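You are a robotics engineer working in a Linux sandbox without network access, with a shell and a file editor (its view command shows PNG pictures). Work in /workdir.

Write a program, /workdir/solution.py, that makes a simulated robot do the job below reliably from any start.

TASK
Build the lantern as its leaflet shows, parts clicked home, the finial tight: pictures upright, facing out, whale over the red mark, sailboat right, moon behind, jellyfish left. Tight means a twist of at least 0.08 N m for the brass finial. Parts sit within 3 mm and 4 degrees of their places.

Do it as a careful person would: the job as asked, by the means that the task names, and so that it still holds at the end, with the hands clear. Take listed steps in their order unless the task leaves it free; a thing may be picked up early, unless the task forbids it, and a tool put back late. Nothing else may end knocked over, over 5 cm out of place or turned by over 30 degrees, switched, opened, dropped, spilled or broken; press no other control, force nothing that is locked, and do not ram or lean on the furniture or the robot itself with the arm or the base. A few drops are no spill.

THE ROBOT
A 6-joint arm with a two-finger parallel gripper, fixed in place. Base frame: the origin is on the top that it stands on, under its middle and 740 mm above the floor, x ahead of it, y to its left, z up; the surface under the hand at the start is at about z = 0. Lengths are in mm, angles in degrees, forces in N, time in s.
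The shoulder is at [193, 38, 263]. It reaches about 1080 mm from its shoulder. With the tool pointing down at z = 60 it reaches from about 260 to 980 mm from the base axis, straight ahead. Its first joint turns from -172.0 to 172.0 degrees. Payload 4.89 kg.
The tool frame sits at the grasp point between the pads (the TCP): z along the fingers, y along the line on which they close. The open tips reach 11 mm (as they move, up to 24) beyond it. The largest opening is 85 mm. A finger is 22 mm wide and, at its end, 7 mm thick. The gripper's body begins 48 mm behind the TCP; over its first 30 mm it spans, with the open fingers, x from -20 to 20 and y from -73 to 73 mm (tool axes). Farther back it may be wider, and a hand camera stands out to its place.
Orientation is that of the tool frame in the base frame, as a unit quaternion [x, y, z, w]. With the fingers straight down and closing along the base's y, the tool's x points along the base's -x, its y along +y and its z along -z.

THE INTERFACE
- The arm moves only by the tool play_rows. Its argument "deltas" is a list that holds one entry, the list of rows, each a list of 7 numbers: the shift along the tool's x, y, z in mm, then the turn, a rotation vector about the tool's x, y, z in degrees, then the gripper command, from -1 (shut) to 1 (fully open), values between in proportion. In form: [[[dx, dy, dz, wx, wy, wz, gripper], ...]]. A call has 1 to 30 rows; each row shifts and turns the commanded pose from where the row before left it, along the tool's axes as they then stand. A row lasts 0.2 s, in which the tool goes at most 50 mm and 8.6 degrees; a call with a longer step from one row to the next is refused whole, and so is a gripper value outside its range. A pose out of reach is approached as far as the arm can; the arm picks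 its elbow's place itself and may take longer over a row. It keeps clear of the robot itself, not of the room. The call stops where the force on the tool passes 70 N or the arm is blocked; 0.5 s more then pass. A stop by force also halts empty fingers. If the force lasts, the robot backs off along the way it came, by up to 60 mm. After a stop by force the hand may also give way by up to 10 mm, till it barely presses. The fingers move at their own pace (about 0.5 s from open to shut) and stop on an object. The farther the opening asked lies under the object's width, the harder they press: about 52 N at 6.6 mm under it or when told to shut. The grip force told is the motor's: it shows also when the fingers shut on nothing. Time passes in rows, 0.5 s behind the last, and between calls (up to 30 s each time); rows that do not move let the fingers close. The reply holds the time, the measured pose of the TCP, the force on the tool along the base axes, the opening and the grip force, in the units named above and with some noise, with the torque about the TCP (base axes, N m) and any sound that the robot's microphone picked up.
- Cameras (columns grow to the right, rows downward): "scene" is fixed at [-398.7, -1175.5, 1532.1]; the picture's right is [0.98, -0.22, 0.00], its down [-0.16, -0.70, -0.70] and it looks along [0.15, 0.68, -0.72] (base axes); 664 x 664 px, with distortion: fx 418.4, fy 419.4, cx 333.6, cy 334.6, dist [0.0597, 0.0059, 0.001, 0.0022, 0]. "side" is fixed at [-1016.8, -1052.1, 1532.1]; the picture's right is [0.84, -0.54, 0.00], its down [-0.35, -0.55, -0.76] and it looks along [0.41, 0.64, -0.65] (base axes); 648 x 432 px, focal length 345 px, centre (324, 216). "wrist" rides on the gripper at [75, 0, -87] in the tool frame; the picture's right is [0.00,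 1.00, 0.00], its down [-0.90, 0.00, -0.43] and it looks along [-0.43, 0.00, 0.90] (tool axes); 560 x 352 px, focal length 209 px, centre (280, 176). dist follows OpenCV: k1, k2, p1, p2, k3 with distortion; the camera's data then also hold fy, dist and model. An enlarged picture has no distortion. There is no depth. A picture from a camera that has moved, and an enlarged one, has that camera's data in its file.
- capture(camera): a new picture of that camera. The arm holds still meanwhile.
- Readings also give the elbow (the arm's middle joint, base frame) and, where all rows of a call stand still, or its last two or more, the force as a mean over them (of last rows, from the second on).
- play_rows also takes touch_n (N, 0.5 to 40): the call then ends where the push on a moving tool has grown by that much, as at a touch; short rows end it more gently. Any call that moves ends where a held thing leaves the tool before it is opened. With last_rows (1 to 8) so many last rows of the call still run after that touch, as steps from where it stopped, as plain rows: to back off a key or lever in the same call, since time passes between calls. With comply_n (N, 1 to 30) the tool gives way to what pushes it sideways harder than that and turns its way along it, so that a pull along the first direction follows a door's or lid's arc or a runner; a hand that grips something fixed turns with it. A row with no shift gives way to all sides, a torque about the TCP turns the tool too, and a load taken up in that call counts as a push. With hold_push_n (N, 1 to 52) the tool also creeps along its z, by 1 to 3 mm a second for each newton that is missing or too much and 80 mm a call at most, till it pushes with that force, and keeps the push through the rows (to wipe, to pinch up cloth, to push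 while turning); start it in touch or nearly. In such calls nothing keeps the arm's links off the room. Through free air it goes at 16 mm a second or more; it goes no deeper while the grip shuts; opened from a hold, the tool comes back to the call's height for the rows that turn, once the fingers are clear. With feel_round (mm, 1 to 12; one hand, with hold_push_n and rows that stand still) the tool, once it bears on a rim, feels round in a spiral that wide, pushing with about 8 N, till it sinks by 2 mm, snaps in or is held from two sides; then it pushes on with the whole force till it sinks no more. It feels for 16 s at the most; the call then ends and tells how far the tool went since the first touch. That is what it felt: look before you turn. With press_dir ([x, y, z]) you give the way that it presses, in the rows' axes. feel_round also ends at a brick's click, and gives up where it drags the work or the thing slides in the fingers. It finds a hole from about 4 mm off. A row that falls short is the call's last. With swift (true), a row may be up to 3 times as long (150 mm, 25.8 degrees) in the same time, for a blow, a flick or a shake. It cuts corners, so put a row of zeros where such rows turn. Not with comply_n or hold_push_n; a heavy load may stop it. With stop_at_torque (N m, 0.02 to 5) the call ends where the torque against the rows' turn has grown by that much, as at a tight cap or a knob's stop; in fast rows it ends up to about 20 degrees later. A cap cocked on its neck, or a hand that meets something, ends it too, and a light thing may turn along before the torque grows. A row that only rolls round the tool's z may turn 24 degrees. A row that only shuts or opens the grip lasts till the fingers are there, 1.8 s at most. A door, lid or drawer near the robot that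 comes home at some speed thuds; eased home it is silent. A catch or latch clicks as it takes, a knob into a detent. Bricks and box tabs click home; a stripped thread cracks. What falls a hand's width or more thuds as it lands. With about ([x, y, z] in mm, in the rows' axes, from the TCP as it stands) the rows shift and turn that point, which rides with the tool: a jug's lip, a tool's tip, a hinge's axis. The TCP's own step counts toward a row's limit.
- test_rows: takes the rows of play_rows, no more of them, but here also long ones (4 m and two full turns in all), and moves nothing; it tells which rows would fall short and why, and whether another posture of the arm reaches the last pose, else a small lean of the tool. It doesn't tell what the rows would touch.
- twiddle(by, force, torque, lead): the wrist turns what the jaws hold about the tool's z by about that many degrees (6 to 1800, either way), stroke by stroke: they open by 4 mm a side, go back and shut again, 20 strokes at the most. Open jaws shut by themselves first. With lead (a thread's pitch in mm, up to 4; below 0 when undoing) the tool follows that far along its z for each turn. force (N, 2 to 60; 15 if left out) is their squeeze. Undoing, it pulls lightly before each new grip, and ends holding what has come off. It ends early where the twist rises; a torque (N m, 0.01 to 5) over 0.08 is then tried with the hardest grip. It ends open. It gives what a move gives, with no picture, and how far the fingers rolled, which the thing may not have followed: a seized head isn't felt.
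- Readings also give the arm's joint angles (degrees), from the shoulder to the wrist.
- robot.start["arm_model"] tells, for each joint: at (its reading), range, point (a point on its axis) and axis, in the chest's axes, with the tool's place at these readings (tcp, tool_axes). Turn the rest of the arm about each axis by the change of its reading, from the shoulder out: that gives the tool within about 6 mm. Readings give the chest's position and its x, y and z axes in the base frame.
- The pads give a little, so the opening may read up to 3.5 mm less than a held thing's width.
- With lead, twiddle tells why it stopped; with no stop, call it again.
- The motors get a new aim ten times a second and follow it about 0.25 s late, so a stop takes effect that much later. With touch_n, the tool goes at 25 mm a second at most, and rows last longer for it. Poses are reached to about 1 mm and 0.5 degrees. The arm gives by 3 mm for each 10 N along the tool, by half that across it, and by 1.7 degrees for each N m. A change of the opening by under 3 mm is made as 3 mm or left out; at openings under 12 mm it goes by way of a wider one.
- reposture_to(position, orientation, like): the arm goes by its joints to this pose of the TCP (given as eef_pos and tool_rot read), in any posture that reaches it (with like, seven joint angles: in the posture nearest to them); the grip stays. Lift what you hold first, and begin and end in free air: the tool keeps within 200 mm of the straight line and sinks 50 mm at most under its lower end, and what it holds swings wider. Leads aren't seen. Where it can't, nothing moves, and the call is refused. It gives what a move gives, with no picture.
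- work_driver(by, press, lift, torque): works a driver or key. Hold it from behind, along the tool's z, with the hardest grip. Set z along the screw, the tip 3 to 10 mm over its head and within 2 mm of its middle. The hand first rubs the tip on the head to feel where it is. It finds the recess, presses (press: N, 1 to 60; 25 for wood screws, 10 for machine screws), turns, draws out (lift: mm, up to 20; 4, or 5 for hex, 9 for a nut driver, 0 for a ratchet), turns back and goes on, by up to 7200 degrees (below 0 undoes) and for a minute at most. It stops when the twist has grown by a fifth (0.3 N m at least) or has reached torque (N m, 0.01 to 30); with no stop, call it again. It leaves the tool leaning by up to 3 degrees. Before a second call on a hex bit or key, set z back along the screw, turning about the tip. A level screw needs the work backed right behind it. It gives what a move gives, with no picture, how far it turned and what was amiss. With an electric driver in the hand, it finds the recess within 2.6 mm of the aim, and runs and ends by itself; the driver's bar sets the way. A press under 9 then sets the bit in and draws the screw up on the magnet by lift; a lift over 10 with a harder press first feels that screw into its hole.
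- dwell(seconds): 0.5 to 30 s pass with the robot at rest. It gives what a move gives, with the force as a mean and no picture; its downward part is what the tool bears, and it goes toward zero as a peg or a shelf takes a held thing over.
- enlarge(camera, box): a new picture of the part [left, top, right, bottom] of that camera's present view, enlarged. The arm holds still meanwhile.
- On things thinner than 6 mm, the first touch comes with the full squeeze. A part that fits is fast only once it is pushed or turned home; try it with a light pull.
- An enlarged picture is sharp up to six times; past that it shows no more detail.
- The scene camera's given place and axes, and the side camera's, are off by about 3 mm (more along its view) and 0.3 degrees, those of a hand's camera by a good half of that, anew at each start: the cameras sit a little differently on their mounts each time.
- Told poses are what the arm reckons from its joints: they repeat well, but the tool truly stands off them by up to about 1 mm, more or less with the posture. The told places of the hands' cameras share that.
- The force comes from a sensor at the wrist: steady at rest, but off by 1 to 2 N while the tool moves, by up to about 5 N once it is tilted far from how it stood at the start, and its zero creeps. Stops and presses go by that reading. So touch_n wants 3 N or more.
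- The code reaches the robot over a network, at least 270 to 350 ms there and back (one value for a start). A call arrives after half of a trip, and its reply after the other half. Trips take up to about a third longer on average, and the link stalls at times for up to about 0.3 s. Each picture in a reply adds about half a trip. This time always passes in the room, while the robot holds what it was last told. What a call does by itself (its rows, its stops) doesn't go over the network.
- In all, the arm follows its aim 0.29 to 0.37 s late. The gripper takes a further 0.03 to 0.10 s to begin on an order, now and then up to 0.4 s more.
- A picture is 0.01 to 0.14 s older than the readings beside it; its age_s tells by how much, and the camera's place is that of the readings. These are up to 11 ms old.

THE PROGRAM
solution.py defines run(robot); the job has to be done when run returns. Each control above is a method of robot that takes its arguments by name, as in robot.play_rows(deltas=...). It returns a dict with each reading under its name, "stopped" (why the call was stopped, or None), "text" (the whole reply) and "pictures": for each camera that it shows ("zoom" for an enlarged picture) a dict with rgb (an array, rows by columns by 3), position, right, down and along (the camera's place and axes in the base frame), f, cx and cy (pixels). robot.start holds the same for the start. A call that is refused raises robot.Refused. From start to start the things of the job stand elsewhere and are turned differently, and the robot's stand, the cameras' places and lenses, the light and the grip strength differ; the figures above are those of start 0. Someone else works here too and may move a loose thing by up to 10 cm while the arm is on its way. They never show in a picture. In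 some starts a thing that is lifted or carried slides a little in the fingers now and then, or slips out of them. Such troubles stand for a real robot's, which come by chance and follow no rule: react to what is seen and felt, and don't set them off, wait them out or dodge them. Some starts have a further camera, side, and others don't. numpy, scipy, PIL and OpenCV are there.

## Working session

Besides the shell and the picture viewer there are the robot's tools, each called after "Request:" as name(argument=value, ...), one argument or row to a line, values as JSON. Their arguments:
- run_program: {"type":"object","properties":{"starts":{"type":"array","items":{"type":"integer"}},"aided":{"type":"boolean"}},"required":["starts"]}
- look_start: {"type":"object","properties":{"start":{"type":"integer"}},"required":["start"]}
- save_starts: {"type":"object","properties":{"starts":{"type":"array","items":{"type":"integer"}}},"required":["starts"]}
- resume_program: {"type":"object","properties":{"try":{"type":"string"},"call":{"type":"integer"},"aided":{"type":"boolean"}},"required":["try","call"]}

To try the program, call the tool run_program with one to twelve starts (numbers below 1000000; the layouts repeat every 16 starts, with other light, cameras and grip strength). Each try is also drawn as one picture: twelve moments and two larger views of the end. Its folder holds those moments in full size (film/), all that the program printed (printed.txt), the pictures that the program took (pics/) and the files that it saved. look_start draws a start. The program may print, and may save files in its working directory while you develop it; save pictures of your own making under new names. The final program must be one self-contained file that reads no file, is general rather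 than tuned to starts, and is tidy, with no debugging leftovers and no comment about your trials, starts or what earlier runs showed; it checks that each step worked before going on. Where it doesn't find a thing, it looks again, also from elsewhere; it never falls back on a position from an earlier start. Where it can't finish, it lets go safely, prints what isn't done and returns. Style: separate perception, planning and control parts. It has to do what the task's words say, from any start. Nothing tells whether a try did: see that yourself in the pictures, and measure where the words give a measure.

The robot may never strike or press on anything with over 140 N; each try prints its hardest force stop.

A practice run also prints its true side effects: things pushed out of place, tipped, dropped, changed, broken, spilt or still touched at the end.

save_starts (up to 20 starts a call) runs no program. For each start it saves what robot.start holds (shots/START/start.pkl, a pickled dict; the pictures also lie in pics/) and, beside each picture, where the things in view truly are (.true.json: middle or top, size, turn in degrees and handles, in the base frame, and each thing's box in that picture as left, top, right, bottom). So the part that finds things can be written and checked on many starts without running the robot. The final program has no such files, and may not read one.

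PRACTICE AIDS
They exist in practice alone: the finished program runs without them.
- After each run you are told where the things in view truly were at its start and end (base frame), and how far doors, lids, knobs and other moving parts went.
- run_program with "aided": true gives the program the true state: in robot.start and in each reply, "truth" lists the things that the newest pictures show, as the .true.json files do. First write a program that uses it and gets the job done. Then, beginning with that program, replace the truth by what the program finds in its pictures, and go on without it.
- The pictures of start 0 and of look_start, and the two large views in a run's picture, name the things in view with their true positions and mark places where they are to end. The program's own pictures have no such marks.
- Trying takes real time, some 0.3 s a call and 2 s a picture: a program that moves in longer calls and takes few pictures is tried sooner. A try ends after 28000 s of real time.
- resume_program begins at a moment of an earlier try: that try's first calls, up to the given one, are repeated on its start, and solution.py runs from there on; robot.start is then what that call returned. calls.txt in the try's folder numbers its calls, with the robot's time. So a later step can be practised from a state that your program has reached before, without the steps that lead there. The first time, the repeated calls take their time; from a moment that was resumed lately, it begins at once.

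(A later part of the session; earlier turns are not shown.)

```bash
cd /workdir/dev; cat src/c_perception.py src/d_search.py
```

```text
# ----------------------------------------------------------------------------
# Perception
# ----------------------------------------------------------------------------

def sample(image, uv):
    """Bilinear lookup at pixel places of shape (rows, columns, 2)."""
    uv = (uv - 0.5).astype(np.float32)
    return cv2.remap(image, uv[..., 0], uv[..., 1], cv2.INTER_LINEAR, borderMode=cv2.BORDER_REPLICATE)


def told_place(picture):
    """The camera's pose as the picture's data tell it."""
    axes = np.array([picture["right"], picture["down"], picture["along"]], float).T
    return pose(picture["position"], Rotation.from_matrix(axes).as_matrix())


class View:
    """A picture, with the tool's pose and opening and the camera's pose in the tool frame."""

    def __init__(self, picture, tool, opening, mount):
        self.rgb = np.ascontiguousarray(picture["rgb"][..., :3])
        self.size = np.array(self.rgb.shape[1::-1])
        self.focal, self.centre = float(picture["f"]), np.array([picture["cx"], picture["cy"]], float)
        self.tool, self.fingers = tool, fingers(round(opening)) + WRIST[:1]
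        self.opening, self.told = opening, told_place(picture)  # DEV
        self.set_mount(mount)
        smooth = cv2.GaussianBlur(self.rgb.astype(np.float32), (0, 0), 0.7)
        self.dx = cv2.Sobel(smooth, cv2.CV_32F, 1, 0, scale=1 / 8)
        self.dy = cv2.Sobel(smooth, cv2.CV_32F, 0, 1, scale=1 / 8)
        grain = float(np.median(np.hypot(self.dx, self.dy)))
        self.faint = 0.4 + 1.8 * grain + 0.004 * cv2.GaussianBlur(smooth.mean(2), (0, 0), 3)
        self.burnt = cv2.erode((smooth.min(2) > 247).astype(np.float32), np.ones((3, 3), np.uint8))

    def set_mount(self, mount):
        camera = self.tool @ mount
        self.eye, self.axes = camera[:3, 3], camera[:3, :3]

    def project(self, points):
        local = (np.asarray(points) - self.eye) @ self.axes
        return self.centre + self.focal * local[..., :2] / np.maximum(local[..., 2:], 1.0)

    def ray(self, uv):
        xy = (np.asarray(uv, float) - self.centre) / self.focal
        return unit(np.concatenate([xy, np.ones_like(xy[..., :1])], -1) @ self.axes.T)

    def at_height(self, uv, z):
        ray = self.ray(uv)
        return self.eye + ray * (z - self.eye[2]) / np.minimum(ray[..., 2:], -1e-3)

    def scale(self, point):
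        """Pixels for each mm at that point."""
        return self.focal / max((point - self.eye) @ self.axes[:, 2], 20.0)

    def inside(self, uv, border=2):
        return np.all((uv > border) & (uv < self.size - border), axis=-1)

    def cover(self, solids, T):
        """The pixels that the solids cover."""
        mask = np.zeros(self.rgb.shape[:2], np.uint8)
        for solid in solids:
            uv = np.clip(self.project(apply(T, solid.corners)), -2e4, 2e4)
            cv2.fillConvexPoly(mask, cv2.convexHull(uv.astype(np.int32)), 1)
        return cv2.dilate(mask, np.ones((5, 5), np.uint8)) > 0

    def visible(self, thing, others=()):
        """Indices of the thing's edge points that this picture can show."""
        shape = thing.shape
        index = np.flatnonzero(shape.facing(apply(inverse(thing.T), self.eye)))
        index = index[self.inside(self.project(apply(thing.T, shape.points[index])))]
        points = apply(thing.T, shape.points[index])
        hidden = thing.hides(points, self.eye)
        for other in others:
            hidden |= other.hides(points, self.eye)
        back = inverse(self.tool)
        for solid in self.fingers:
            hidden |= solid.hides(apply(back, points), apply(back, self.eye))
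        return index[~hidden]


def match_edges(thing, view, reach, others):
    """Looks across each visible model edge, up to reach mm, for an edge in the picture.

    Returns the points, how their offsets (in pixels) change as they shift, the offsets
    and a weight from 0 to 1 for each.
    """
    index = view.visible(thing, others)
    points = apply(thing.T, thing.shape.points[index])
    if not len(index):
        return points, points, np.zeros(0), np.zeros(0)
    uv = view.project(points)
    along = unit(view.project(points + 0.1 * thing.shape.tangents[index] @ thing.T[:3, :3].T) - uv)
    normal = along[:, ::-1] * [1, -1]
    span = max(2.0, reach * view.scale(thing.middle))
    steps = np.linspace(-span - 0.5, span + 0.5, 2 * int(min(2 * span, 40)) + 3)
    line = uv[:, None] + steps[:, None] * normal[:, None]
    dx, dy = (sum(sample(d, line + k * along[:, None]) for k in (-1.5, 0, 1.5)) / 3 for d in (view.dx, view.dy))
    across = np.sqrt(((dx * normal[:, :1, None] + dy * normal[:, 1:, None]) ** 2).mean(2))
    skew = np.sqrt(((dx * along[:, :1, None] + dy * along[:, 1:, None]) ** 2).mean(2))
    strength = across / sample(view.faint, line)
    before, here, after = across[:, :-2], across[:, 1:-1], across[:, 2:]
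    peak = (here > before) & (here >= after) & (strength[:, 1:-1] > 1) & (skew[:, 1:-1] < 0.6 * here)
    worth = peak * np.log1p(strength[:, 1:-1]) * np.exp(-0.5 * (steps[1:-1] / (0.7 * span)) ** 2)
    rows, best = np.arange(len(points)), worth.argmax(1)
    a, b, c = before[rows, best], here[rows, best], after[rows, best]
    offsets = steps[1 + best] + (steps[1] - steps[0]) * np.clip(0.5 * (a - c) / (a - 2 * b + c - 1e-6), -1, 1)
    weights = (worth[rows, best] > 0) * np.minimum(1.0, strength[rows, 1 + best] / 3)
    rates = np.stack([((view.project(points + 0.1 * e) - uv) * normal).sum(1) / 0.1 for e in (X, Y, Z)], 1)
    return points, rates, offsets, weights


def edge_equations(thing, view, reach, others, pivot):
    """Weighted rows that tie a shift (mm) and a turn (degrees) about the pivot to the edges."""
    points, rates, offsets, weights = match_edges(thing, view, reach, others)
    loose = max(0.8, 0.5 * reach * view.scale(thing.middle))
    weights = np.sqrt(weights) / (1 + (offsets / loose) ** 2) / (2 * loose)
    rows = np.c_[rates, np.radians(np.cross(points - pivot, rates))]
    return rows * weights[:, None], offsets * weights


def confirmed_edges(thing, views, others):
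    """How many of the model's edge points the pictures confirm, and how many they could show."""
    good = total = 0
    for view in views:
        points, _, offsets, weights = match_edges(thing, view, 0.5, others)
        confirmed = (weights > 0) & (np.abs(offsets) < max(1.0, 0.45 * view.scale(thing.middle)))
        good, total = good + confirmed.sum(), total + len(points)
        if thing.shape.pale and not confirmed.all():
            total -= 0.8 * sample(view.burnt, view.project(points[None, ~confirmed])).sum()
    return good, total


def agreement(thing, views, others=()):
    good, total = confirmed_edges(thing, views, others)
    return good / (total + 10.0)


FREE = (10, 10, 10, 15, 15, 15)
LEVEL = (10, 10, 0.3, 0.01, 0.01, 10)
PLACED = (1, 1, 0.3, 0.03, 0.03, 0.7)
PLACED_LOOSELY = (1, 1, 1, 0.4, 0.4, 0.7)


def fit_together(things, views, leeway=FREE, reach=3.0, others=(), axes=None, pivot=None):
    """The motion that brings the things, as one body, onto the pictures' edges.

    leeway tells how far they are expected to be shifted along and turned about the axes.
    """
    basis = np.kron(np.eye(2), np.eye(3) if axes is None else axes)
    pivot = things[0].middle if pivot is None else pivot
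    prior, state, motion = np.diag(1.0 / np.square(leeway)), np.zeros(6), np.eye(4)
    while True:
        for _ in range(3):
            moved = [thing.moved(motion) for thing in things]
            parts = [edge_equations(thing, view, reach, [*others, *(m for m in moved if m is not thing)],
                                    apply(motion, pivot)) for thing in moved for view in views]
            rows, offsets = np.vstack([p[0] for p in parts]) @ basis, np.hstack([p[1] for p in parts])
            state += np.linalg.solve(rows.T @ rows + prior, rows.T @ offsets - prior @ state)
            shift, spin = np.split(basis @ state, 2)
            motion = shifted(turned(np.eye(4), turn(spin, np.linalg.norm(spin)), pivot), shift)
        if reach <= 0.6:
            return motion
        reach /= 2


def fit(thing, views, *settings, **named):
    """Refines a pose on the pictures' edges."""
    return thing.moved(fit_together([thing], views, *settings, **named))


FAIR, SURE = 0.42, 0.68     # shares of a model's edges that the pictures have to confirm


def colour_mask(rgb, shape):
    """The pixels in the shape's telling colour, or None if it has none."""
    r, g, b = np.moveaxis(cv2.GaussianBlur(rgb.astype(np.float32), (0, 0), 0.8), 2, 0)
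    if shape is ROOF:
        return (g - r > 0.25 * g + 6) & (b - r > 0.15 * b + 4) & (g > 0.85 * b)
    if shape is FINIAL:
        return (r - b > 0.35 * r + 5) & (g > 0.6 * r) & (g < 1.05 * r) & (g - b > 0.27 * g)
    if shape is BASE:
        return (r - g > 0.25 * r + 10) & (b > 0.75 * g)
    return None


def distance_to(mask):
    return cv2.distanceTransform((~mask).astype(np.uint8), cv2.DIST_L2, 3)


class Clues:
    """What a view offers to a search: the edges that no known thing explains, and the colour sought."""

    DIRECTIONS = 12

    def __init__(self, view, shape, known):
        self.view, self.shape = view, shape
        self.blind = view.cover(view.fingers, view.tool)
        explained = np.zeros(self.blind.shape, np.uint8)
        for thing in known:
            if thing.shape in (PANEL, KEEP_OUT):
                self.blind |= view.cover(thing.shape.solids, thing.T)
            index = view.visible(thing, [other for other in known if other is not thing])
            points, along = apply(thing.T, thing.shape.points[index]), thing.shape.tangents[index] @ thing.T[:3, :3].T
            strokes = np.stack([view.project(points + k * along) for k in (-2.5, 2.5)], 1)
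            cv2.polylines(explained, list(strokes.astype(np.int32)), False, 1, 3)
        xx, yy = (view.dx ** 2).mean(2), (view.dy ** 2).mean(2)
        across = 0.5 * np.arctan2(2 * (view.dx * view.dy).mean(2), xx - yy)
        strength = np.minimum(20 * np.sqrt(xx + yy) / view.faint, 3e4)
        edges = cv2.Canny(*((strength * f(across)).astype(np.int16) for f in (np.cos, np.sin)), 22, 44, L2gradient=True)
        edges = (edges > 0) & ~self.blind & (explained == 0)
        step = np.pi / self.DIRECTIONS
        self.to_edge = np.array([distance_to(edges & (np.abs(wrap(across - k * step, np.pi)) < step))
                                 for k in range(self.DIRECTIONS)])
        if shape.pale:
            self.blind |= view.burnt > 0
        colour = colour_mask(view.rgb, shape)
        self.marks = edges if colour is None else colour & ~self.blind
        self.to_colour = None if colour is None else distance_to(self.marks)

    def mismatch(self, R, t, pick, cap):
        """For many poses at once, how badly the picked edge points fit: below zero where they do."""
        view, shape = self.view, self.shape
        turns = np.swapaxes(R, 1, 2)
        points = (shape.points[pick] - shape.middle) @ turns + t[:, None]
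        uv = view.project(points)
        along = view.project(points + shape.tangents[pick] @ turns) - uv
        direction = np.round(np.arctan2(along[..., 0], -along[..., 1]) * self.DIRECTIONS / np.pi).astype(int)
        u, v = np.moveaxis(np.clip(uv, 0, view.size - 1).astype(int), 2, 0)
        pixels = cap * view.focal / np.maximum((t - view.eye) @ view.axes[:, 2], 20.0)[:, None]
        cost = np.minimum(self.to_edge[direction % self.DIRECTIONS, v, u] / pixels, 1.0)
        if self.to_colour is not None and shape is not BASE:
            cost = (cost + np.minimum(self.to_colour[v, u] / pixels, 1.0)) / 2
        facing = shape.facing(((view.eye - t)[:, None] @ R)[:, 0] + shape.middle, pick)
        return ((cost - 0.6) * (facing & view.inside(uv) & ~self.blind[v, u])).mean(1)


def random_turns(rng, count, spread):
    return Rotation.from_rotvec(rng.normal(0, 1, (count, 3)) * spread, degrees=True).as_matrix()


def evolve(shape, clues, R, t, step, rng, relief=None):
    """Improves many poses (turn and middle) by random steps that shrink, and returns the best distinct ones.

    With a relief, they have to stay on it, and the results lie in different places.
    """
    def misfit(R, t, pick, cap):
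        total = sum(c.mismatch(R, t, pick, cap) for c in clues)
        if relief is not None:
            lack = relief.lack(skin @ np.swapaxes(R, 1, 2) + t[:, None], "inner")
            total += 0.02 * len(clues) * np.clip(np.abs(lack) - 5, 0, 10)
        return total

    def cost(R, t, cap, count):
        pick = np.sort(rng.permutation(len(shape.points))[:count])
        return np.hstack([misfit(R[i:i + 4000], t[i:i + 4000], pick, cap) for i in range(0, len(t), 4000)])

    skin = shape.skin[rng.permutation(len(shape.skin))[:80]] - shape.middle
    costs = cost(R, t, 2 * step, 90)
    for keep, shrink in ((300, 1), (200, 0.8), (120, 0.6), (80, 0.5), (50, 0.35), (30, 0.25), (20, 0.18), (12, 0.12),
                         (6, 0)):
        order = np.argsort(costs)
        cells = np.round(np.c_[t / (2 * step), 2.5 * R[:, :, 2]])[order]
        best = order[np.sort(np.unique(cells, axis=0, return_index=True)[1])][:1000]
        if relief is not None:
            rivals = np.tril(np.linalg.norm(t[best, None] - t[best], axis=2) < 30, -1).sum(1)
            best = best[rivals < keep / 3]
        best = best[:keep]
        if not shrink:
            return [Thing(shape, pose(t[i] - R[i] @ shape.middle, R[i])) for i in best]
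        tries = 40 if keep > 100 else 70
        size = rng.uniform(0, shrink * step, (len(best) * tries, 1))
        size[::tries] = 0
        R = random_turns(rng, len(size), np.degrees(size / max(shape.radius, 25))) @ np.repeat(R[best], tries, 0)
        t = np.repeat(t[best], tries, 0) + rng.normal(0, 1, (len(size), 3)) * size
        costs = cost(R, t, step * (0.6 + shrink), 90 if keep > 100 else 200)


def poses_around(things, count, shift, spin, rng):
    """Random poses near the things' poses, also turned end for end."""
    which = rng.integers(len(things), size=count)
    flips = np.array([np.eye(3), np.eye(3), turn(Y, 180)])[rng.integers(3, size=count)]
    R = random_turns(rng, count, rng.uniform(0, spin, (count, 1))) @ np.array([p.T[:3, :3] for p in things])[which]
    return R @ flips, np.array([p.middle for p in things])[which] + rng.normal(0, 1, (count, 3)) * shift


def resting_poses(shape, spots, count, relief, rng):
    """Random poses in which the shape lies on the relief, level or askew, with an edge at one of the spots."""
    rests = np.array([turn(Y, tilt) for tilt in shape.rests])[rng.integers(len(shape.rests), size=count)]
    askew = rng.uniform(0, 35, (count, 1)) * (rng.random((count, 1)) < 0.6)
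    R = random_turns(rng, count, askew) @ random_turns(rng, count, (0, 0, 360)) @ rests
    edge = shape.points[rng.integers(len(shape.points), size=count)] - shape.middle
    t = spots[rng.integers(len(spots), size=count)] - (R @ edge[..., None])[..., 0]
    skin = shape.skin[rng.permutation(len(shape.skin))[:60]] - shape.middle
    t[:, 2] += relief.lack(skin @ np.swapaxes(R, 1, 2) + t[:, None], "exact")
    return R, t


def ranked(candidates, views, known, relief, favoured=()):
    """The possible candidates with their agreement, the best first. The favoured ones need less evidence."""
    rated = []
    for thing in [*candidates, *favoured]:
        if relief.lack(apply(thing.T, thing.shape.skin)) > -5 and thing.has_room(known):
            good, total = confirmed_edges(thing, views, known)
            rated.append((good - (0.28 if thing in favoured else 0.35) * total, good / (total + 10.0), thing))
    return [entry[1:] for entry in sorted(rated, key=lambda entry: -entry[0])]


def search_table(shape, views, known, jig, likely=(), near=None):
    """Looks for a loose part in the work area: anywhere, near a point, or about the likely poses."""
    rng = np.random.default_rng(len(views))
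    clues = [Clues(view, shape, known) for view in views]
    spots = np.vstack([c.view.at_height(np.argwhere(c.marks)[:, ::-1] + 0.5, z) for c in clues for z in (10, 25, 50)])
    local = apply(inverse(jig.T), spots)[:, :2]
    spots = spots[np.all((local > WORK_AREA[0]) & (local < WORK_AREA[1]), axis=1)]
    if near is not None:
        spots = spots[np.linalg.norm(spots[:, :2] - near[:2], axis=1) < 170]
    if not len(spots):
        return []
    relief = Relief([thing for thing in known if thing.shape is not KEEP_OUT], jig.middle)
    found = evolve(shape, clues, *resting_poses(shape, spots, 50000, relief, rng), 6.0, rng, relief)
    if len(likely):
        found += evolve(shape, clues, *poses_around(likely, 6000, (6, 6, 4), 20, rng), 5.0, rng)[:2]
    return ranked([fit(thing, views, FREE, 3.0, known) for thing in found], views, known, relief)


def search_closely(guess, views, known):
    """Poses all around the guessed one that fit the close views."""
    rng = np.random.default_rng(len(views))
    spin = 120 if guess.shape.fold == ROUND else 15
    clues = [Clues(view, guess.shape, known) for view in views]
    found = evolve(guess.shape, clues, *poses_around([guess], 15000, 5, spin, rng), 2.5, rng)
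    return [fit(thing, views, FREE, 1.0, known) for thing in found]


def measure(guess, views, known, relief, places):
    """The agreement and pose of a part near the guess. Poses in one of the places or at rest are favoured."""
    def best(free):
        resting = [fit(thing.at_rest(relief), views, LEVEL, 2.0, known) for thing in free]
        return [*ranked(free, views, known, relief, placed + resting), (0.0, guess)][0]

    placed = [fit(place, views, leeway, 1.2, known) for place in places if place.error(guess)[0] < 15
              for leeway in (PLACED, PLACED_LOOSELY)]
    free = [fit(guess, views, FREE, 2.4, known)]
    score, part = best(free)
    if part not in placed and (score < SURE or tilt_of(part.T) > 8 or guess.shape.fold == ROUND):
        score, part = best(free + search_closely(guess, views, known))
    return score, part


def measure_held(held, view, others, downs):
    """The pose of a held part, which may have slid along one of the downs or turned between the pads."""
    axes, pads = view.tool[:3, :3], apply(view.tool, (0, 0, 16))

    def evidence(thing):
        _, rates, offsets, weights = match_edges(thing, view, 0.5, others)
        telling = 1 - (unit(rates) @ axes[:, 1]) ** 2
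        near = np.exp(-(offsets / max(1.0, 0.45 * view.scale(thing.middle))) ** 2)
        return telling @ ((weights > 0) * near - 0.3) / (telling.sum() + 5)

    def refined(T, reach):
        return fit(Thing(held.shape, T), [view], (0.3, 0.7, 0.3, 0.3, 0.2, 0.3), reach, others, axes, pads)

    kept = refined(held.T, 1.2)
    starts = [shifted(held.T, aside * axes[:, 0] + axes[:, 1] * ((kept.middle - held.middle) @ axes[:, 1]))
              for aside in (0, -0.7, 0.7)]
    moves = [(0.03 * (way > 1) + 0.002 * way, shifted(T, way * down))
             for T in starts for down in downs for way in np.arange(-1, 17, 0.75)]
    moves += [(0.08 + 0.003 * abs(angle), turned(T, turn(axes[:, 1], angle), pads))
              for T in starts for angle in np.arange(-12, 12.1, 0.75)]
    moves.sort(key=lambda move: move[0] - evidence(Thing(held.shape, move[1])))
    options = [(doubt, refined(T, 0.6)) for doubt, T in moves[:5]]
    score, best = max(((evidence(thing) - doubt, thing) for doubt, thing in options), key=lambda pair: pair[0])
    return best if score > max(0.04, evidence(kept) + 0.06) else kept


def search_base(view):
    """Looks for the base in its jig, starting from each red spot. Returns its agreement and pose."""
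    clues = Clues(view, BASE, ())
    count, _, stats, centres = cv2.connectedComponentsWithStats(clues.marks.astype(np.uint8))
    marks = view.at_height(centres[1:] + 0.5, PLATE_HEIGHT + BASE_HEIGHT)
    marks = [mark for mark, area in zip(marks, stats[1:, cv2.CC_STAT_AREA])
             if 20 < area / view.scale(mark) ** 2 < 900 and 250 < np.hypot(*mark[:2]) < 1000]
    poses = grid(np.arange(0, 360, 3), (-4, 0, 4), (-4, 0, 4))
    R = Rotation.from_rotvec(poses[:, :1] * Z, degrees=True).as_matrix()
    found = [(0.0, None)]
    for mark in marks:
        t = mark + R @ (BASE.middle - RED_MARK) + poses[:, 1:] @ np.eye(2, 3)
        best = clues.mismatch(R, t, slice(None, None, 2), 8.0).argmin()
        base = fit(Thing(BASE, pose(t[best] - R[best] @ BASE.middle, R[best])), [view], LEVEL, 3.0)
        jig = fit(Thing(JIG, base.T), [view], LEVEL, 5.0, [base], pivot=base.middle)
        found.append((min(agreement(base, [view]), 1.5 * agreement(jig, [view], [base])), base))
    return max(found, key=lambda pair: pair[0])


def search_leaflet(views, known, jig):
    """Looks for the leaflet behind the jig. Returns its agreement and pose."""
    clues = [Clues(view, LEAFLET, known) for view in views]
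    poses = grid(range(-20, 140, 4), range(-150, 151, 7), range(-16, 17))
    R = jig.T[:3, :3] @ Rotation.from_rotvec(poses[:, 2:] * Z, degrees=True).as_matrix()
    t = apply(jig.T @ BEHIND_JIG, poses * (1, 1, 0)) + R @ LEAFLET.middle
    front = np.flatnonzero((LEAFLET.first[:, 0] < -0.5) | (LEAFLET.second[:, 0] < -0.5))[::2]
    best = sum(c.mismatch(R, t, front, 8.0) for c in clues).argmin()
    leaflet = fit(Thing(LEAFLET, pose(t[best] - R[best] @ LEAFLET.middle, R[best])), views, LEVEL, 3.0, known)
    return agreement(leaflet, views, known), leaflet


def calibrate(base, views, told_mount):
    """Finds the camera's true mount and the base's pose from views with the hand turned differently."""
    shifts = grid(np.arange(-18, 19, 2), np.arange(-18, 19, 2), [0])
    R = np.tile(base.T[:3, :3], (len(shifts), 1, 1))
    seen = [shifts[Clues(view, BASE, ()).mismatch(R, base.middle + shifts, slice(None), 3.0).argmin(), :2]
            for view in views]
    rows = np.vstack([np.c_[np.eye(2), -view.tool[:2, :2]] for view in views])
    prior = np.diag(np.array([10, 10, 0.2, 0.01, 0.01, 10, 4, 4, 4, 0.3, 0.3, 0.3]) ** -2.0)
    state = np.zeros(12)        # the base's shift and turn, then the mount's
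    state[[0, 1, 6, 7]] = np.linalg.lstsq(rows, np.hstack(seen), rcond=None)[0]
    for reach in (3, 3, 3, 2, 2, 1, 1, 0.6, 0.6, None):
        found = Thing(BASE, shifted(turned(base.T, turn(Z, state[5]), base.middle), state[:3]))
        mount = shifted(turned(told_mount, turn(state[9:], np.linalg.norm(state[9:])), told_mount[:3, 3]), state[6:9])
        for view in views:
            view.set_mount(mount)
        if reach is None:
            return mount, found
        rows, offsets = [], []
        for view in views:
            own, offset = edge_equations(found, view, reach, (), found.middle)
            about_eye = own[:, 3:] + np.radians(np.cross(found.middle - view.eye, own[:, :3]))
            rows.append(np.c_[own, -own[:, :3] @ view.tool[:3, :3], -about_eye @ view.tool[:3, :3]])
            offsets.append(offset)
        rows, offsets = np.vstack(rows), np.hstack(offsets)
        state += np.linalg.solve(rows.T @ rows + prior, rows.T @ offsets - prior @ state)
```

```bash
cd /workdir/dev; sed -n 1,330p src/h_job.py
```

```text
class Step:
    """A part's place on its support, how deep it goes in from the first touch, and whether it clicks."""

    def __init__(self, name, shape, support, seat, entry, clicks=False):
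        self.name, self.shape, self.support = name, shape, support
        self.seat, self.entry, self.clicks = seat, entry, clicks


STEPS = [Step("LED puck", PUCK, "base", pose((0, 0, SOCKET_FLOOR)), 10, True)]
STEPS += [Step(f"post {k + 1}", POST, "base", pose((*at, SOCKET_FLOOR)), 10, True) for k, at in enumerate(four(PITCH))]
STEPS += [Step(picture + " panel", PANEL, "base", upright(turn(Z, yaw) @ (PITCH, 0, BASE_HEIGHT), yaw),
               SOCKET_FLOOR + POST_LENGTH - BASE_HEIGHT)
          for picture, yaw in (("whale", 180), ("sailboat", -90), ("moon", 0), ("jellyfish", 90))]
STEPS += [Step("top frame", FRAME, "base", pose((0, 0, SOCKET_FLOOR + POST_SHOULDER)), 7),
          Step("roof", ROOF, "top frame", pose((0, 0, FRAME_HEIGHT - ROOF_SPIGOT)), ROOF_SPIGOT, True),
          Step("finial", FINIAL, "roof", pose((0, 0, ROOF_BOSS)), ROOF_HEIGHT - ROOF_BOSS)]

HOLDERS = {POST: (POST_HOLES, 9), PANEL: (PANEL_SLOTS, 15), FRAME: ([FRAME_REST], 0)}   # places and depth
OFFSETS = [(0, 0), (0, 0)] + [(r * x, r * y) for r in (1.1, 2.2) for x, y in sides(1) + four(0.8)]
RISES = (35, 45)        # how far above its seat a panel that is held by its edges is let go
TIGHT = 0.125           # N m
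THREAD_PITCH = 1.0


def around(things, margin):
    """Points that frame the things in a picture."""
    corners = np.vstack([apply(thing.T, thing.shape.corners) for thing in things])
    return np.vstack([corners + margin * side * axis for axis in (X, Y) for side in (1, -1)])


class Scene:
    """Knows where the things are, takes the hand about among them and looks for them."""

    def __init__(self, hand):
        self.hand = hand
        self.parts = {}         # where each thing was last seen; a held or lost one is left out
        self.lost_at = {}       # where a part left the fingers
        self.read = set()       # the panels whose pose is known from their picture
        self.built = []         # the parts that are in the lantern

    @property
    def jig(self):
        return self.parts["jig"]

    def known(self, *but):
        return [part for name, part in self.parts.items() if name not in but]

    def relief(self, *but):
        return Relief(self.known(*but), self.jig.middle)

    def seat_of(self, step):
        return Thing(step.shape, self.parts[step.support].T @ step.seat)

    def over_lantern(self, part):
        return np.linalg.norm((part.middle - self.parts["base"].middle)[:2]) < 60

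    def vacant(self, places, *but):
        return [place for place in places if all(other.shape is not place.shape or other.error(place)[0] > 25
                                                 for other in self.known(*but))]

    def holders(self, shape, *but):
        """The jig's free places for this kind of part."""
        return self.vacant([Thing(shape, self.jig.T @ pose(place)) for place in HOLDERS.get(shape, [()])[0]], *but)

    def seats(self, shape, *but):
        """The lantern's free places for this kind of part."""
        return self.vacant([self.seat_of(step) for step in STEPS if step.shape is shape], *but)

    def way_to(self, goal, opening=85):
        return route(self.hand.aim, goal, self.relief(), (self.hand.opening, opening), self.hand.load)

    def travel(self, goal, opening=None):
        hand = self.hand
        opening = hand.order if opening is None else opening
        up, across, down = self.way_to(goal, opening)
        if opening == hand.order:
            hand.move(up, across, down)
        else:
            if up[2, 3] > hand.aim[2, 3] + 1:
                hand.move(up)
            hand.order = opening
            hand.move(across, down)

    def find_base(self):
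        """Looks from where the hand is, from above anything roof-coloured, then all round the robot."""
        hand, height = self.hand, 360.0
        _, _, stats, centres = cv2.connectedComponentsWithStats(colour_mask(hand.room.rgb, ROOF).astype(np.uint8))
        hints = hand.room.at_height(centres[1:][np.argsort(-stats[1:, cv2.CC_STAT_AREA])][:8], 30.0)
        bearings = [np.arctan2(y, x) for x, y, _ in hints if 300 < np.hypot(x, y) < 950][:2]
        here = np.arctan2(hand.pose[1, 3], hand.pose[0, 3])
        bearings += sorted(np.radians(np.arange(-90, 91, 22.5)), key=lambda b: abs(b - here))
        score, base = search_base(hand.lens)
        note("find base", score, base)  # DEV
        for bearing in bearings:
            if score > 0.55:
                break
            spot = np.array([600 * np.cos(bearing), 600 * np.sin(bearing), height])
            goal = pose(spot, pointing_down(np.degrees(bearing) + 60))
            for swing_by in (0, 15, 30):
                clear = turned(hand.aim, turn(Z, -np.sign(here) * swing_by), COLUMN)
                corners = [clear, shifted(clear, (height - clear[2, 3]) * Z), goal]
                if hand.can_reach(corners):
                    hand.move(*corners)
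                    score, base = search_base(hand.look())
                    break
            note("find base", score, base)  # DEV
        if score <= 0.55:
            raise Stuck("the base is nowhere to be seen")
        return base

    def measure_base(self, base):
        """Measures the base and the camera's mount from all round. Returns the base and the pictures."""
        hand, views = self.hand, []
        for round_ in range(3):
            self.parts = {"leaflet": Thing(KEEP_OUT, base.T @ BEHIND_JIG), "jig": Thing(JIG, base.T), "base": base}
            for distance, spin, aside, ahead in [(330, 0, 20, 8), (240, -90, 0, 14), (330, -180, -20, 8),
                                                 (240, -180, 0, 14), (240, 0, 0, 14)]:
                self.travel(viewpoint(base.middle, distance - 20 * round_, yaw_of(base.T) + spin, aside, ahead), 85)
                views = views[-4:] + [hand.look(around([base], 22))]
            hand.mount, base = calibrate(base, views, hand.told_mount)
            keep("calibrate", views, base)  # DEV
            note("mount", hand.mount[:3, 3], rotvec(hand.mount[:3, :3] @ hand.told_mount[:3, :3].T), agreement(base, views))  # DEV
            if agreement(base, views) > SURE - 0.06 * round_:
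                return base, views
        raise Stuck("the base could not be measured")

    def survey(self):
        """Finds the base in its jig, the leaflet and the parts."""
        base, views = self.measure_base(self.find_base())
        wide = self.overviews(0)
        jig = fit(Thing(JIG, base.T), views + wide, (2, 2, 0.01, 0.01, 0.01, 1), 2.0, [base], pivot=base.middle)
        keep("survey", wide, jig)  # DEV
        self.parts.update({"jig": jig, "base": base, "top frame": Thing(FRAME, jig.T @ pose(FRAME_REST))})
        self.parts.update({f"post {k + 1}": Thing(POST, jig.T @ pose(at)) for k, at in enumerate(POST_HOLES)})
        self.parts.update({f"panel {k + 1}": Thing(PANEL, jig.T @ pose(at)) for k, at in enumerate(PANEL_SLOTS)})
        score, leaflet = search_leaflet(wide, self.known("leaflet"), jig)
        note("leaflet", score, leaflet)  # DEV
        if score > SURE:
            self.parts["leaflet"] = Thing(KEEP_OUT, leaflet.T)
        for name, shape in (("roof", ROOF), ("finial", FINIAL), ("LED puck", PUCK)):
            for score, part in search_table(shape, wide, self.known(), jig)[:1]:
                note("survey", name, score, part)  # DEV
                if score > 0.3:
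                    self.parts[name] = part

    def overviews(self, round_, near=None):
        """Pictures of the whole work area, or of its part near a point; other ones in each round."""
        if near is None:
            places = [(-40, 0), (-40, 170), (-20, -260)] if round_ % 2 == 0 else [(40, -330), (-110, -100), (50, 130)]
            places = apply(self.jig.T, np.c_[places, np.zeros(3)])
        else:
            places = near + 20 * self.jig.T[:3, 0] + np.array(directions(3)) @ turn(Z, 60 * (round_ + 1)) * 85
        views = []
        for place in places:
            goal = pose((*place[:2], 250 + 15 * round_), pointing_down(easy_yaw(place, yaw_of(self.jig.T), 360)))
            goal = shifted(goal, max(0.0, headroom_lacking(goal, self.relief(), 85)) * Z)
            if self.hand.can_reach(self.way_to(goal)):
                self.travel(goal, 85)
                views.append(self.hand.look(None if near is None else near + grid((-130, 130), (-170, 170), [0])))
        return views

    def close_views(self, name, things):
        """Two enlarged pictures of a part, from different sides."""
        part, hand = things[0], self.hand
        if part.shape is PANEL and tilt_of(part.T) % 150 < 30:
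            yaws = [easy_yaw(part.middle, yaw_of(part.T) + 90, 180)]
        else:
            yaws = [yaw_of(self.jig.T) + spin for spin in (0, 90, -90, 180)]
        for first, second in stereo_views(things, self.known(name), self.relief(), yaws)[:12]:
            if np.linalg.norm(second - hand.aim) < np.linalg.norm(first - hand.aim):
                first, second = second, first
            if hand.can_reach(self.way_to(first) + route(first, second, self.relief(), (85,))):
                views = []
                for goal in (first, second):
                    self.travel(goal, 85)
                    views.append(hand.look(around(things, 14)))
                return views
        return []

    def refit(self, support, views, leeway, loose=()):
        """Measures a support anew, with what is built on it. Returns how it has moved."""
        posts = [name for name in self.built if support == "base" and self.parts[name].shape is POST]
        group = [self.parts[name] for name in [support] + posts]
        others = self.known(support, *posts) + list(loose)
        motion = fit_together(group, views, (leeway, leeway, 0.03, 0.005, 0.005, 0.3 * leeway), 1.2, others)
        score = agreement(group[0].moved(motion), views, others + group[1:])
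        note("support", support, score, group[0].moved(motion), "by", apply(motion, group[0].middle) - group[0].middle)  # DEV
        if score < 0.7 * FAIR:
            return np.eye(4)
        for name in {"base": ["base"] + self.built, "jig": []}.get(support, [support]):
            self.parts[name] = self.parts[name].moved(motion)
        return motion

    def examine(self, step, name, guess):
        """Measures a part from close by. Returns it with the pictures, or None if it isn't there."""
        self.parts[name] = guess
        at_lantern = self.over_lantern(guess)
        views = self.close_views(name, [guess, self.parts[step.support]] if at_lantern else [guess])
        if views and at_lantern:
            self.refit(step.support, views, 2.0)
        del self.parts[name]
        if not views:
            return None
        score, part = measure(guess, views, self.known(), self.relief(), self.holders(step.shape) + self.seats(step.shape))
        note("examine", name, score, part, "guess", guess)  # DEV
        keep("examine " + name, views, part, self.known())  # DEV
        twin = any(other.shape is part.shape and other.error(part)[0] < 6 for other in self.parts.values())
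        return (part, views) if score > FAIR and not twin else None

    def guesses(self, step):
        """Yields names and poses under which the part may be found: the last known first, then those of a search."""
        near = self.lost_at.get(step.name)
        if step.name in self.parts:
            near = self.parts[step.name].middle
            yield step.name, self.parts[step.name]
        elif step.shape is PANEL and near is None:
            yield from [(name, part) for name, part in self.parts.items() if name.startswith("panel")]
        for round_, near in enumerate([None] * 2 if near is None else [near * (1, 1, 0)] * 2 + [None] * 2):
            views = self.overviews(round_, near)
            likely = self.holders(step.shape) + self.seats(step.shape)
            found = search_table(step.shape, views, self.known(), self.jig, likely, near) if views else []
            keep("search " + step.name, views, found[0][1] if found else None, self.known())  # DEV
            note("search", step.name, *[x for f in found[:3] for x in f])  # DEV
            tried = []
            for score, part in found:
                if score > 0.3 and len(tried) < 2 and all(part.error(other)[0] > 15 for other in tried):
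                    tried.append(part)
                    yield step.name, part

    def locate(self, step):
        """The step's part, freshly measured, with the pictures of it."""
        for name, guess in self.guesses(step):
            found = self.examine(step, name, guess)
            if found:
                part, views = found
                if step.shape is PANEL:
                    picture, part = read_panel(part, views, self.known(), guess)
                    if picture:
                        name = picture + " panel"
                        self.read.add(name)
                    elif part.error(guess)[1] > 45:
                        self.read.discard(name)
                self.parts[name] = part
                if name == step.name:
                    return part, views
            self.read.discard(step.name)
        raise Stuck(f"the {step.name} is nowhere to be seen")


class Builder:
    """Works through the leaflet's steps."""

    def __init__(self, robot):
        self.hand = Hand(robot)
        self.scene = Scene(self.hand)
        self.transfer = None    # the one under way
        self.moving = None      # the step whose part it moves
        self.failed = []        # tool poses of the grips that came to nothing
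        self.visited = []       # the poses from which the present part was to be taken
        self.fastened = set()

    def choose(self, transfers, relief):
        """The first of the transfers that the arm can carry out, or None. One that failed before comes last."""
        def reachable(tool, way):
            if not any(alike(tool, other) for other in refused) and self.hand.can_reach(way):
                return True
            refused.append(tool)
            return False

        refused, fallback = [], None
        for transfer in itertools.islice(transfers, 300):
            repeated = any(alike(transfer.pick, tool) for tool in self.failed)
            if repeated and fallback:
                continue
            load = Thing(transfer.part.shape, inverse(transfer.grip))
            there = self.scene.way_to(stood_off(transfer.pick), transfer.opening) + [transfer.pick]
            onward = route(transfer.pick, transfer.place, relief, (transfer.width,), load) + [stood_off(transfer.place)]
            if reachable(transfer.pick, there) and reachable(transfer.place, there + onward):
                if not repeated:
                    return transfer
                fallback = transfer
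        return fallback

    def plan(self, step, part):
        """The part's next transfer: into the lantern if it can, or else to a place that brings it nearer to that.

        If it can't be gripped, the answer is a drag, or None.
        """
        def flipped(poses, flips):
            return [T @ flip for T in poses for flip in flips]

        scene, shape, relief = self.scene, step.shape, self.scene.relief(step.name)
        planner, seats, mouths = Planner(shape, relief), scene.seat_of(step).twins(), []
        self.visited.append(part)
        rests = [T for T in resting_places(shape, relief, free_spots(shape, relief, scene.jig, part.middle, 10))
                 if all(max(Thing(shape, T).error(old)) > 20 for old in self.visited)]
        stands = list(planner.stands([T for T in rests if tilt_of(T) < 1], seats))
        stands += [T for place in scene.holders(shape, step.name) for T in place.twins()]
        if shape is PANEL:
            # Taken by its edges, a panel can only be started in its grooves. If unread, either end may be its top.
            ends = HALF_TURNS[:1] if step.name in scene.read else HALF_TURNS[::2]
            mouths = flipped([shifted(seats[0], rise * Z) for rise in RISES], ends)
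            stands += [shifted(bay.T, rise * Z) for bay in scene.seats(PANEL, step.name) for rise in RISES]
            stands = flipped(flipped(stands, ends), HALF_TURNS[:2])
            seats = seats if step.name in scene.read else []
        for transfers in (planner.transfers(part, seats, True), planner.transfers(part, mouths),
                          planner.transfers(part, stands), planner.detours(part, rests, mouths + stands, seats)):
            transfer = self.choose(transfers, relief)
            if transfer:
                return transfer
        for drag in planner.drags(part, rests):
            way = scene.way_to(stood_off(drag.tool), 0) + [drag.tool, shifted(drag.tool, drag.shift)]
            if not any(alike(drag.tool, tool) for tool in self.failed) and self.hand.can_reach(way):
                return drag
        return None

    def drag(self, name, drag):
        """Slides a part along under the shut finger tips."""
        hand, scene = self.hand, self.scene
        self.failed.append(drag.tool)
        scene.travel(stood_off(drag.tool), 0)
        hand.settle(stood_off(drag.tool, 10))
        hand.feel(14 * hand.pose[:3, 2], 4, 1.5)
        hand.nudge(-2 * Z)
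        start = hand.pose[:3, 3]
        hand.feel(drag.shift, 18, 5.0)
        part = scene.parts.pop(name).moved(pose((hand.pose[:3, 3] - start) * (1, 1, 0)))
        scene.parts[name] = part.at_rest(scene.relief())
```

```bash
cd /workdir/dev; sed -n 331,640p src/h_job.py
```

```text
        hand.move(stood_off(hand.aim), step=15.0)

    def make_room(self, step, part):
        """Takes away a loose neighbour that keeps the hand from the part. A post that stands is used first instead."""
        scene = self.scene
        loose = [name for name, other in scene.parts.items()
                 if other.shape in PINCHES and name not in scene.built + [step.name]]
        for name in sorted(loose, key=lambda name: np.linalg.norm(scene.parts[name].middle - part.middle))[:5]:
            other = scene.parts[name]
            if other.shape is step.shape is POST and tilt_of(other.T) < 10 < tilt_of(part.T):
                scene.parts[name], scene.parts[step.name] = part, other
                return
            if Planner(step.shape, scene.relief(step.name, name)).freedom(part.levelled()):
                errand, relief = Step(name, other.shape, "base", None, 0), scene.relief(name)
                found = scene.examine(errand, name, other)
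                if not found:
                    return
                scene.parts[name], views = found
                rests = resting_places(other.shape, relief, free_spots(other.shape, relief, scene.jig, other.middle, 30))
                stands = [T for T in rests if tilt_of(T) < 1 and np.linalg.norm(T[:3, 3] - part.middle) > 150]
                stands += [holder.T @ flip for holder in scene.holders(other.shape)
                           for flip in (HALF_TURNS if other.shape is PANEL else [np.eye(4)])]
                transfer = self.choose(Planner(other.shape, relief).transfers(found[0], stands), relief)
                if transfer:
                    note("make room", name, Thing(other.shape, transfer.target))  # DEV
                    self.pick(errand, transfer, views)
                    self.put_by(errand, transfer.release)
                    return
        raise Stuck(f"there is no way to get hold of the {step.name}")

    def pick(self, step, transfer, views):
        """Looks once more from just above the part, grips it and lifts it a little."""
        hand, scene, name = self.hand, self.scene, step.name
        self.transfer, self.moving, known = transfer, step, scene.known(name)
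        scene.travel(stood_off(transfer.pick), transfer.opening)
        view = hand.look(around([transfer.part], 8))
        part = fit(transfer.part, views + [view], (0.7, 0.7, 0.3, 0.1, 0.1, 0.3), 1.2, known)
        part = fit(part, [view], (0.3, 0.3, 0.05, 0.02, 0.02, 0.05), 1.2, known)
        note("pick", name, agreement(part, [view], known), part, "tool", transfer.pick, transfer.opening)  # DEV
        keep("pick " + name, [view], part, known)  # DEV
        good, total = confirmed_edges(part, [view], known)
        if good < 0.6 * FAIR * (total - 20):
            raise Trouble(f"the {name} is no longer where it was")
        goal = part.T @ transfer.grip
        hand.settle(stood_off(goal, 35))
        short = hand.feel(hand.pose[:3, 2] * (inverse(hand.pose) @ goal)[2, 3], 8, 5.0)
        if short < 2.5:
            hand.grip(transfer.width - 3 if transfer.width == PANEL_WIDTH else 0)
        if short >= 2.5 or not -2.7 < hand.opening - transfer.width < 2.5:
            hand.grip(transfer.opening)
            hand.move(stood_off(hand.aim))
            raise Trouble(f"the fingers did not get hold of the {name}")
        planned, seen = Thing(part.shape, inverse(transfer.grip)), part.moved(inverse(hand.pose))
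        hand.width, hand.load = transfer.width, planned.moved(pose((seen.middle - planned.middle) * (1, 0, 1)))
        del scene.parts[name]
        hand.move(shifted(hand.aim, 20 * (part.T[:3, 2] if tilt_of(part.T) < 20 else Z)), step=10.0)

    def take_aim(self, support):
        """Looks at the held part, which may have slid, and at the support under it."""
        hand, scene, transfer = self.hand, self.scene, self.transfer
        view = hand.look(around([hand.load.moved(hand.pose)], 10))
        downs = [-Z, hand.pose[:3, :3] @ transfer.pick[:3, :3].T @ -Z]
        downs = downs[:1 + (angle_between(*downs) > 10)]
        held = measure_held(hand.load.moved(hand.pose), view, scene.known(), downs)
        note("hold", agreement(held, [view], scene.known()), held, held.moved(inverse(hand.pose)).T[:3, 3], "prior", hand.load.T[:3, 3], rotvec(held.moved(inverse(hand.pose)).T[:3, :3] @ hand.load.T[:3, :3].T))  # DEV
        keep("hold", [view], held, scene.known())  # DEV
        hand.load = held.moved(inverse(hand.pose))
        if support:
            wider = hand.look(around([held, Thing(held.shape, transfer.target)], 45))
            transfer.target = scene.refit(support, [view, wider], 0.7, [held]) @ transfer.target

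    def height(self):
        """How far the held part is above its target."""
        return float((self.hand.pose @ self.hand.load.T - self.transfer.target)[2, 3])

    def sink(self, entry, enough, zero):
        """Feels the held part down, slowly at the mouth of its place. Returns whether it got low enough."""
        hand = self.hand
        for _ in range(6):
            if self.height() > entry - 12:
                hand.feel(-(self.height() - max(entry - 14, -5)) * Z, 4, 0.8)
            else:
                hand.feel(-(self.height() + 5) * Z, 6, 3.0)
            reached = self.height()
            note("sink", reached, hand.stopped[:20])  # DEV
            if hand.stopped and reached > enough:
                hand.press(-Z, 4 if hand.load.shape is PANEL and reached > entry - 14 else 10, zero, steps=4)
                if self.height() > max(reached - 1.2, enough):
                    return False
            elif reached < enough:
                return True
        return False

    def lower(self, support, entry, enough):
        """Lowers the held part until it is less than enough above its target, trying about if it catches.

        Returns the force that the sensor reads with the part hanging free.
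        """
        def tool_at(height, offset=(0, 0)):
            target = self.transfer.target
            return shifted(target, height * Z + target[:3, :2] @ offset) @ inverse(hand.load.T)

        hand = self.hand
        self.scene.travel(tool_at(entry + 14))
        for offset in OFFSETS if entry else OFFSETS[:1]:
            self.take_aim(support)
            hand.settle(tool_at(entry + 3, offset), hand.load.T[:3, 3])
            zero = hand.force
            note("lower", offset, apply(hand.pose, hand.load.T[:3, 3]) - self.transfer.target[:3, 3])  # DEV
            if self.sink(entry, enough, zero) or self.height() < entry - 30:
                return zero
            hand.move(shifted(hand.aim, (entry + 10 - self.height()) * Z), step=8.0)
        raise Trouble("the part would not go in")

    def release(self, name, opening, fall=0.0):
        hand = self.hand
        self.scene.parts[name] = hand.load.moved(shifted(hand.pose, -fall * Z))
        hand.let_go(opening)
        hand.move(stood_off(hand.aim), step=15.0)

    def put_in(self, step):
        """Sets the held part into the lantern and pushes it home. A panel held by its edges slides the last way."""
        hand, clicks = self.hand, self.hand.clicks
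        rise = Thing(step.shape, self.transfer.target).middle[2] - self.scene.seat_of(step).middle[2]
        zero = self.lower(step.support, step.entry - rise, step.entry - 2 if step.shape is FINIAL else 3.5)
        if step.clicks and hand.clicks == clicks:
            hand.press(-Z, 56, zero)
        elif self.height() > 1 and rise < 1 and step.shape is not FINIAL:
            hand.press(-Z, 10, zero, steps=4)
        note("put", step.name, self.height(), hand.clicks - clicks)  # DEV
        if step.clicks and hand.clicks > clicks:
            self.fastened.add(step.name)
        self.release(step.name, self.transfer.release, rise + self.height() if rise > 1 else 0.0)

    def put_by(self, step, opening):
        """Sets the held part into a holder of the jig, or down on a free spot."""
        target = Thing(step.shape, self.transfer.target)
        in_holder = any(holder.error(target)[0] < 4 for holder in self.scene.holders(step.shape))
        self.lower("jig" if in_holder else None, HOLDERS[step.shape][1] if in_holder else 0, 5.0)
        self.release(step.name, opening)

    def show(self, step):
        """Holds a panel that lay face down up to the scene camera. Returns whether it is the right way up."""
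        hand, scene, transfer = self.hand, self.scene, self.transfer
        place = scene.parts["base"].middle + 230 * Z
        target = shifted(transfer.target, place - apply(transfer.target, PANEL.middle))
        facing = swing(target[:3, 0], (hand.room.eye - place) * (1, 1, 0))
        for aside in (0, 20, -20, 40, -40):
            goal = turned(target, turn(Z, aside) @ facing, place) @ inverse(hand.load.T)
            if np.isfinite(strain(goal)) and hand.can_reach(scene.way_to(goal)):
                scene.travel(goal)
                held = hand.load.moved(hand.pose)
                flip = upright_picture(held, hand.look_from_room(held.middle), step.name.split()[0])
                if flip is not None:
                    scene.read.add(step.name)
                    transfer.turn_part(flip)
                    hand.load = Thing(PANEL, hand.load.T @ flip)
                    return tilt_of(transfer.target) < 90
        return True

    def carry(self, step, transfer, views):
        """Carries out a transfer."""
        scene = self.scene
        note("carry", step.name, Thing(step.shape, transfer.target), "tool", transfer.place)  # DEV
        self.pick(step, transfer, views)
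        standing = tilt_of(transfer.target) % 150 < 31
        if step.shape is PANEL and step.name not in scene.read and standing and not self.show(step):
            self.set_aside(step)
        elif scene.over_lantern(Thing(step.shape, transfer.target)):
            self.put_in(step)
        else:
            self.put_by(step, transfer.release)

    def press_home(self, step, part):
        """Presses on a part's top with the finger tips; on the roof, to both sides of its stud."""
        hand = self.hand
        opening, height = (11, ROOF_BOSS) if step.shape is ROOF else (0, step.shape.corners[:, 2].max())
        top = apply(part.T, (0, 0, height))
        goal = pose(top + tip_depth(opening) * Z, pointing_down(easy_yaw(top, yaw_of(part.T), 90)))
        self.scene.travel(stood_off(goal, 20), opening)
        hand.settle(stood_off(goal, 14))
        zero = hand.force
        hand.feel(-18 * Z, 5, 2.0)
        if hand.press(-Z, 62, zero):
            self.fastened.add(step.name)
        hand.move(stood_off(goal, 30))

    def screw_on(self, step, finial):
        """Turns the finial, which sits on its stud, until two tries in a row find it tight."""
        hand, lowest = self.hand, self.scene.seat_of(step).T[2, 3]
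        foot, tight = finial.T[:3, 3].copy(), 0

        def gripping(R):
            return pose(foot + (4 + tip_depth(22)) * Z, R)

        goal = gripping(pointing_down(easy_yaw(foot, yaw_of(self.scene.jig.T), 360)))
        self.scene.travel(stood_off(goal, 25), 36)
        for _ in range(10):
            hand.settle(goal)
            rolled = hand.twiddle(600, TIGHT, THREAD_PITCH)
            note("twiddle", rolled, hand.stopped)  # DEV
            tight = tight + 1 if "torque asked" in hand.stopped else 0
            if tight > 1 and rolled < 20 or hand.opening < 10:
                break
            foot[2] = max(lowest, foot[2] - THREAD_PITCH * rolled / 360)
            goal = gripping(swing(hand.pose[:3, 2], -Z) @ hand.pose[:3, :3])
        if tight > 1:
            self.fastened.add(step.name)
        hand.grip(40)
        hand.move(stood_off(hand.aim), step=15.0)

    def set_aside(self, step):
        """Puts a held part back where it was taken, or else down on a free spot."""
        hand, scene, transfer = self.hand, self.scene, self.transfer
        hand.move(shifted(hand.aim, 15 * Z), step=8.0)
        if not scene.over_lantern(transfer.part):
            transfer.target = transfer.part.T
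            try:
                return self.put_by(step, transfer.opening)
            except Trouble:
                if hand.load is None:
                    raise
        held = hand.load.moved(hand.pose)
        for spot in free_spots(step.shape, scene.relief(), scene.jig, held.middle, 1):
            below = held.middle[2] - apply(held.T, held.shape.corners)[:, 2].min()
            scene.travel(shifted(hand.pose, spot + (below + 25) * Z - held.middle))
        hand.feel(-40 * Z, 5, 3.0)
        return self.release(step.name, transfer.opening)

    def advance(self, step, pressed):
        """Looks at a part and does what it needs next. Returns whether it is in its place for good."""
        scene = self.scene
        part, views = scene.locate(step)
        seat = scene.seat_of(step)
        distance, angle = part.error(seat)
        aside = np.linalg.norm((part.middle - seat.middle)[:2])
        note("STEP", step.name, "error", distance, angle)  # DEV
        needs_fastening = step.clicks or step.shape is FINIAL
        settled = step.name in self.fastened or not needs_fastening or len(pressed) > 1
        if distance < 2.4 and angle < 3.2 and settled:
            scene.parts[step.name] = seat if step.shape is POST else part
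            return True
        if needs_fastening and aside < 3 and distance < step.entry - 2 and angle < 7 and len(pressed) < 3:
            pressed.append(distance)
            (self.screw_on if step.shape is FINIAL else self.press_home)(step, part)
            return False
        self.fastened.discard(step.name)
        pressed.clear()
        plan = self.plan(step, part)
        if plan is None:
            self.make_room(step, part)
        elif isinstance(plan, Drag):
            note("drag", step.name, plan.tool, plan.shift)  # DEV
            self.drag(step.name, plan)
        else:
            self.carry(step, plan, views)
        return False

    def install(self, step):
        """Works on one part until a look shows it in its place, fastened."""
        hand, scene, pressed = self.hand, self.scene, []
        self.failed, self.visited = [], []
        for _ in range(24):
            self.transfer = None
            try:
                try:
                    if self.advance(step, pressed):
                        scene.built.append(step.name)
                        return
                except Trouble as trouble:
                    note("TROUBLE", step.name, trouble)  # DEV
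                    if self.transfer:
                        self.failed.append(self.transfer.pick)
                    if hand.load is not None:
                        self.set_aside(self.moving)
                    if isinstance(trouble, Dropped):
                        raise
            except Dropped as drop:
                note("DROPPED", step.name, drop.args[0])  # DEV
                print(f"The {self.moving.name} left the fingers; looking for it.")
                scene.read.discard(self.moving.name)
                scene.lost_at[self.moving.name] = drop.args[0].middle
                hand.play(line(hand.aim, shifted(hand.aim, 70 * Z), 20.0))
        raise Stuck(f"the {step.name} could not be put in its place")

    def withdraw(self):
        """Lets go of anything still held, as low as can be, and takes the hand up and clear."""
        hand = self.hand
        if hand.load is not None:
            hand.load = None
            hand.feel(-(hand.pose[2, 3] - 20) * Z, 5, 5.0)
            hand.grip(min(85, hand.opening + 15))
        hand.play(line(hand.aim, shifted(hand.aim, max(0.0, 340 - hand.aim[2, 3]) * Z), 25.0))
        hand.grip(85)


def run(robot):
    builder = Builder(robot)
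    try:
        builder.scene.survey()
        for step in STEPS:
            builder.install(step)
        print("The lantern is built.")
    except (Trouble, Stuck, robot.Refused) as trouble:
        print(f"Stopped: {trouble}.")
        print("Not done: " + ", ".join(step.name for step in STEPS if step.name not in builder.scene.built))
    builder.withdraw()
```

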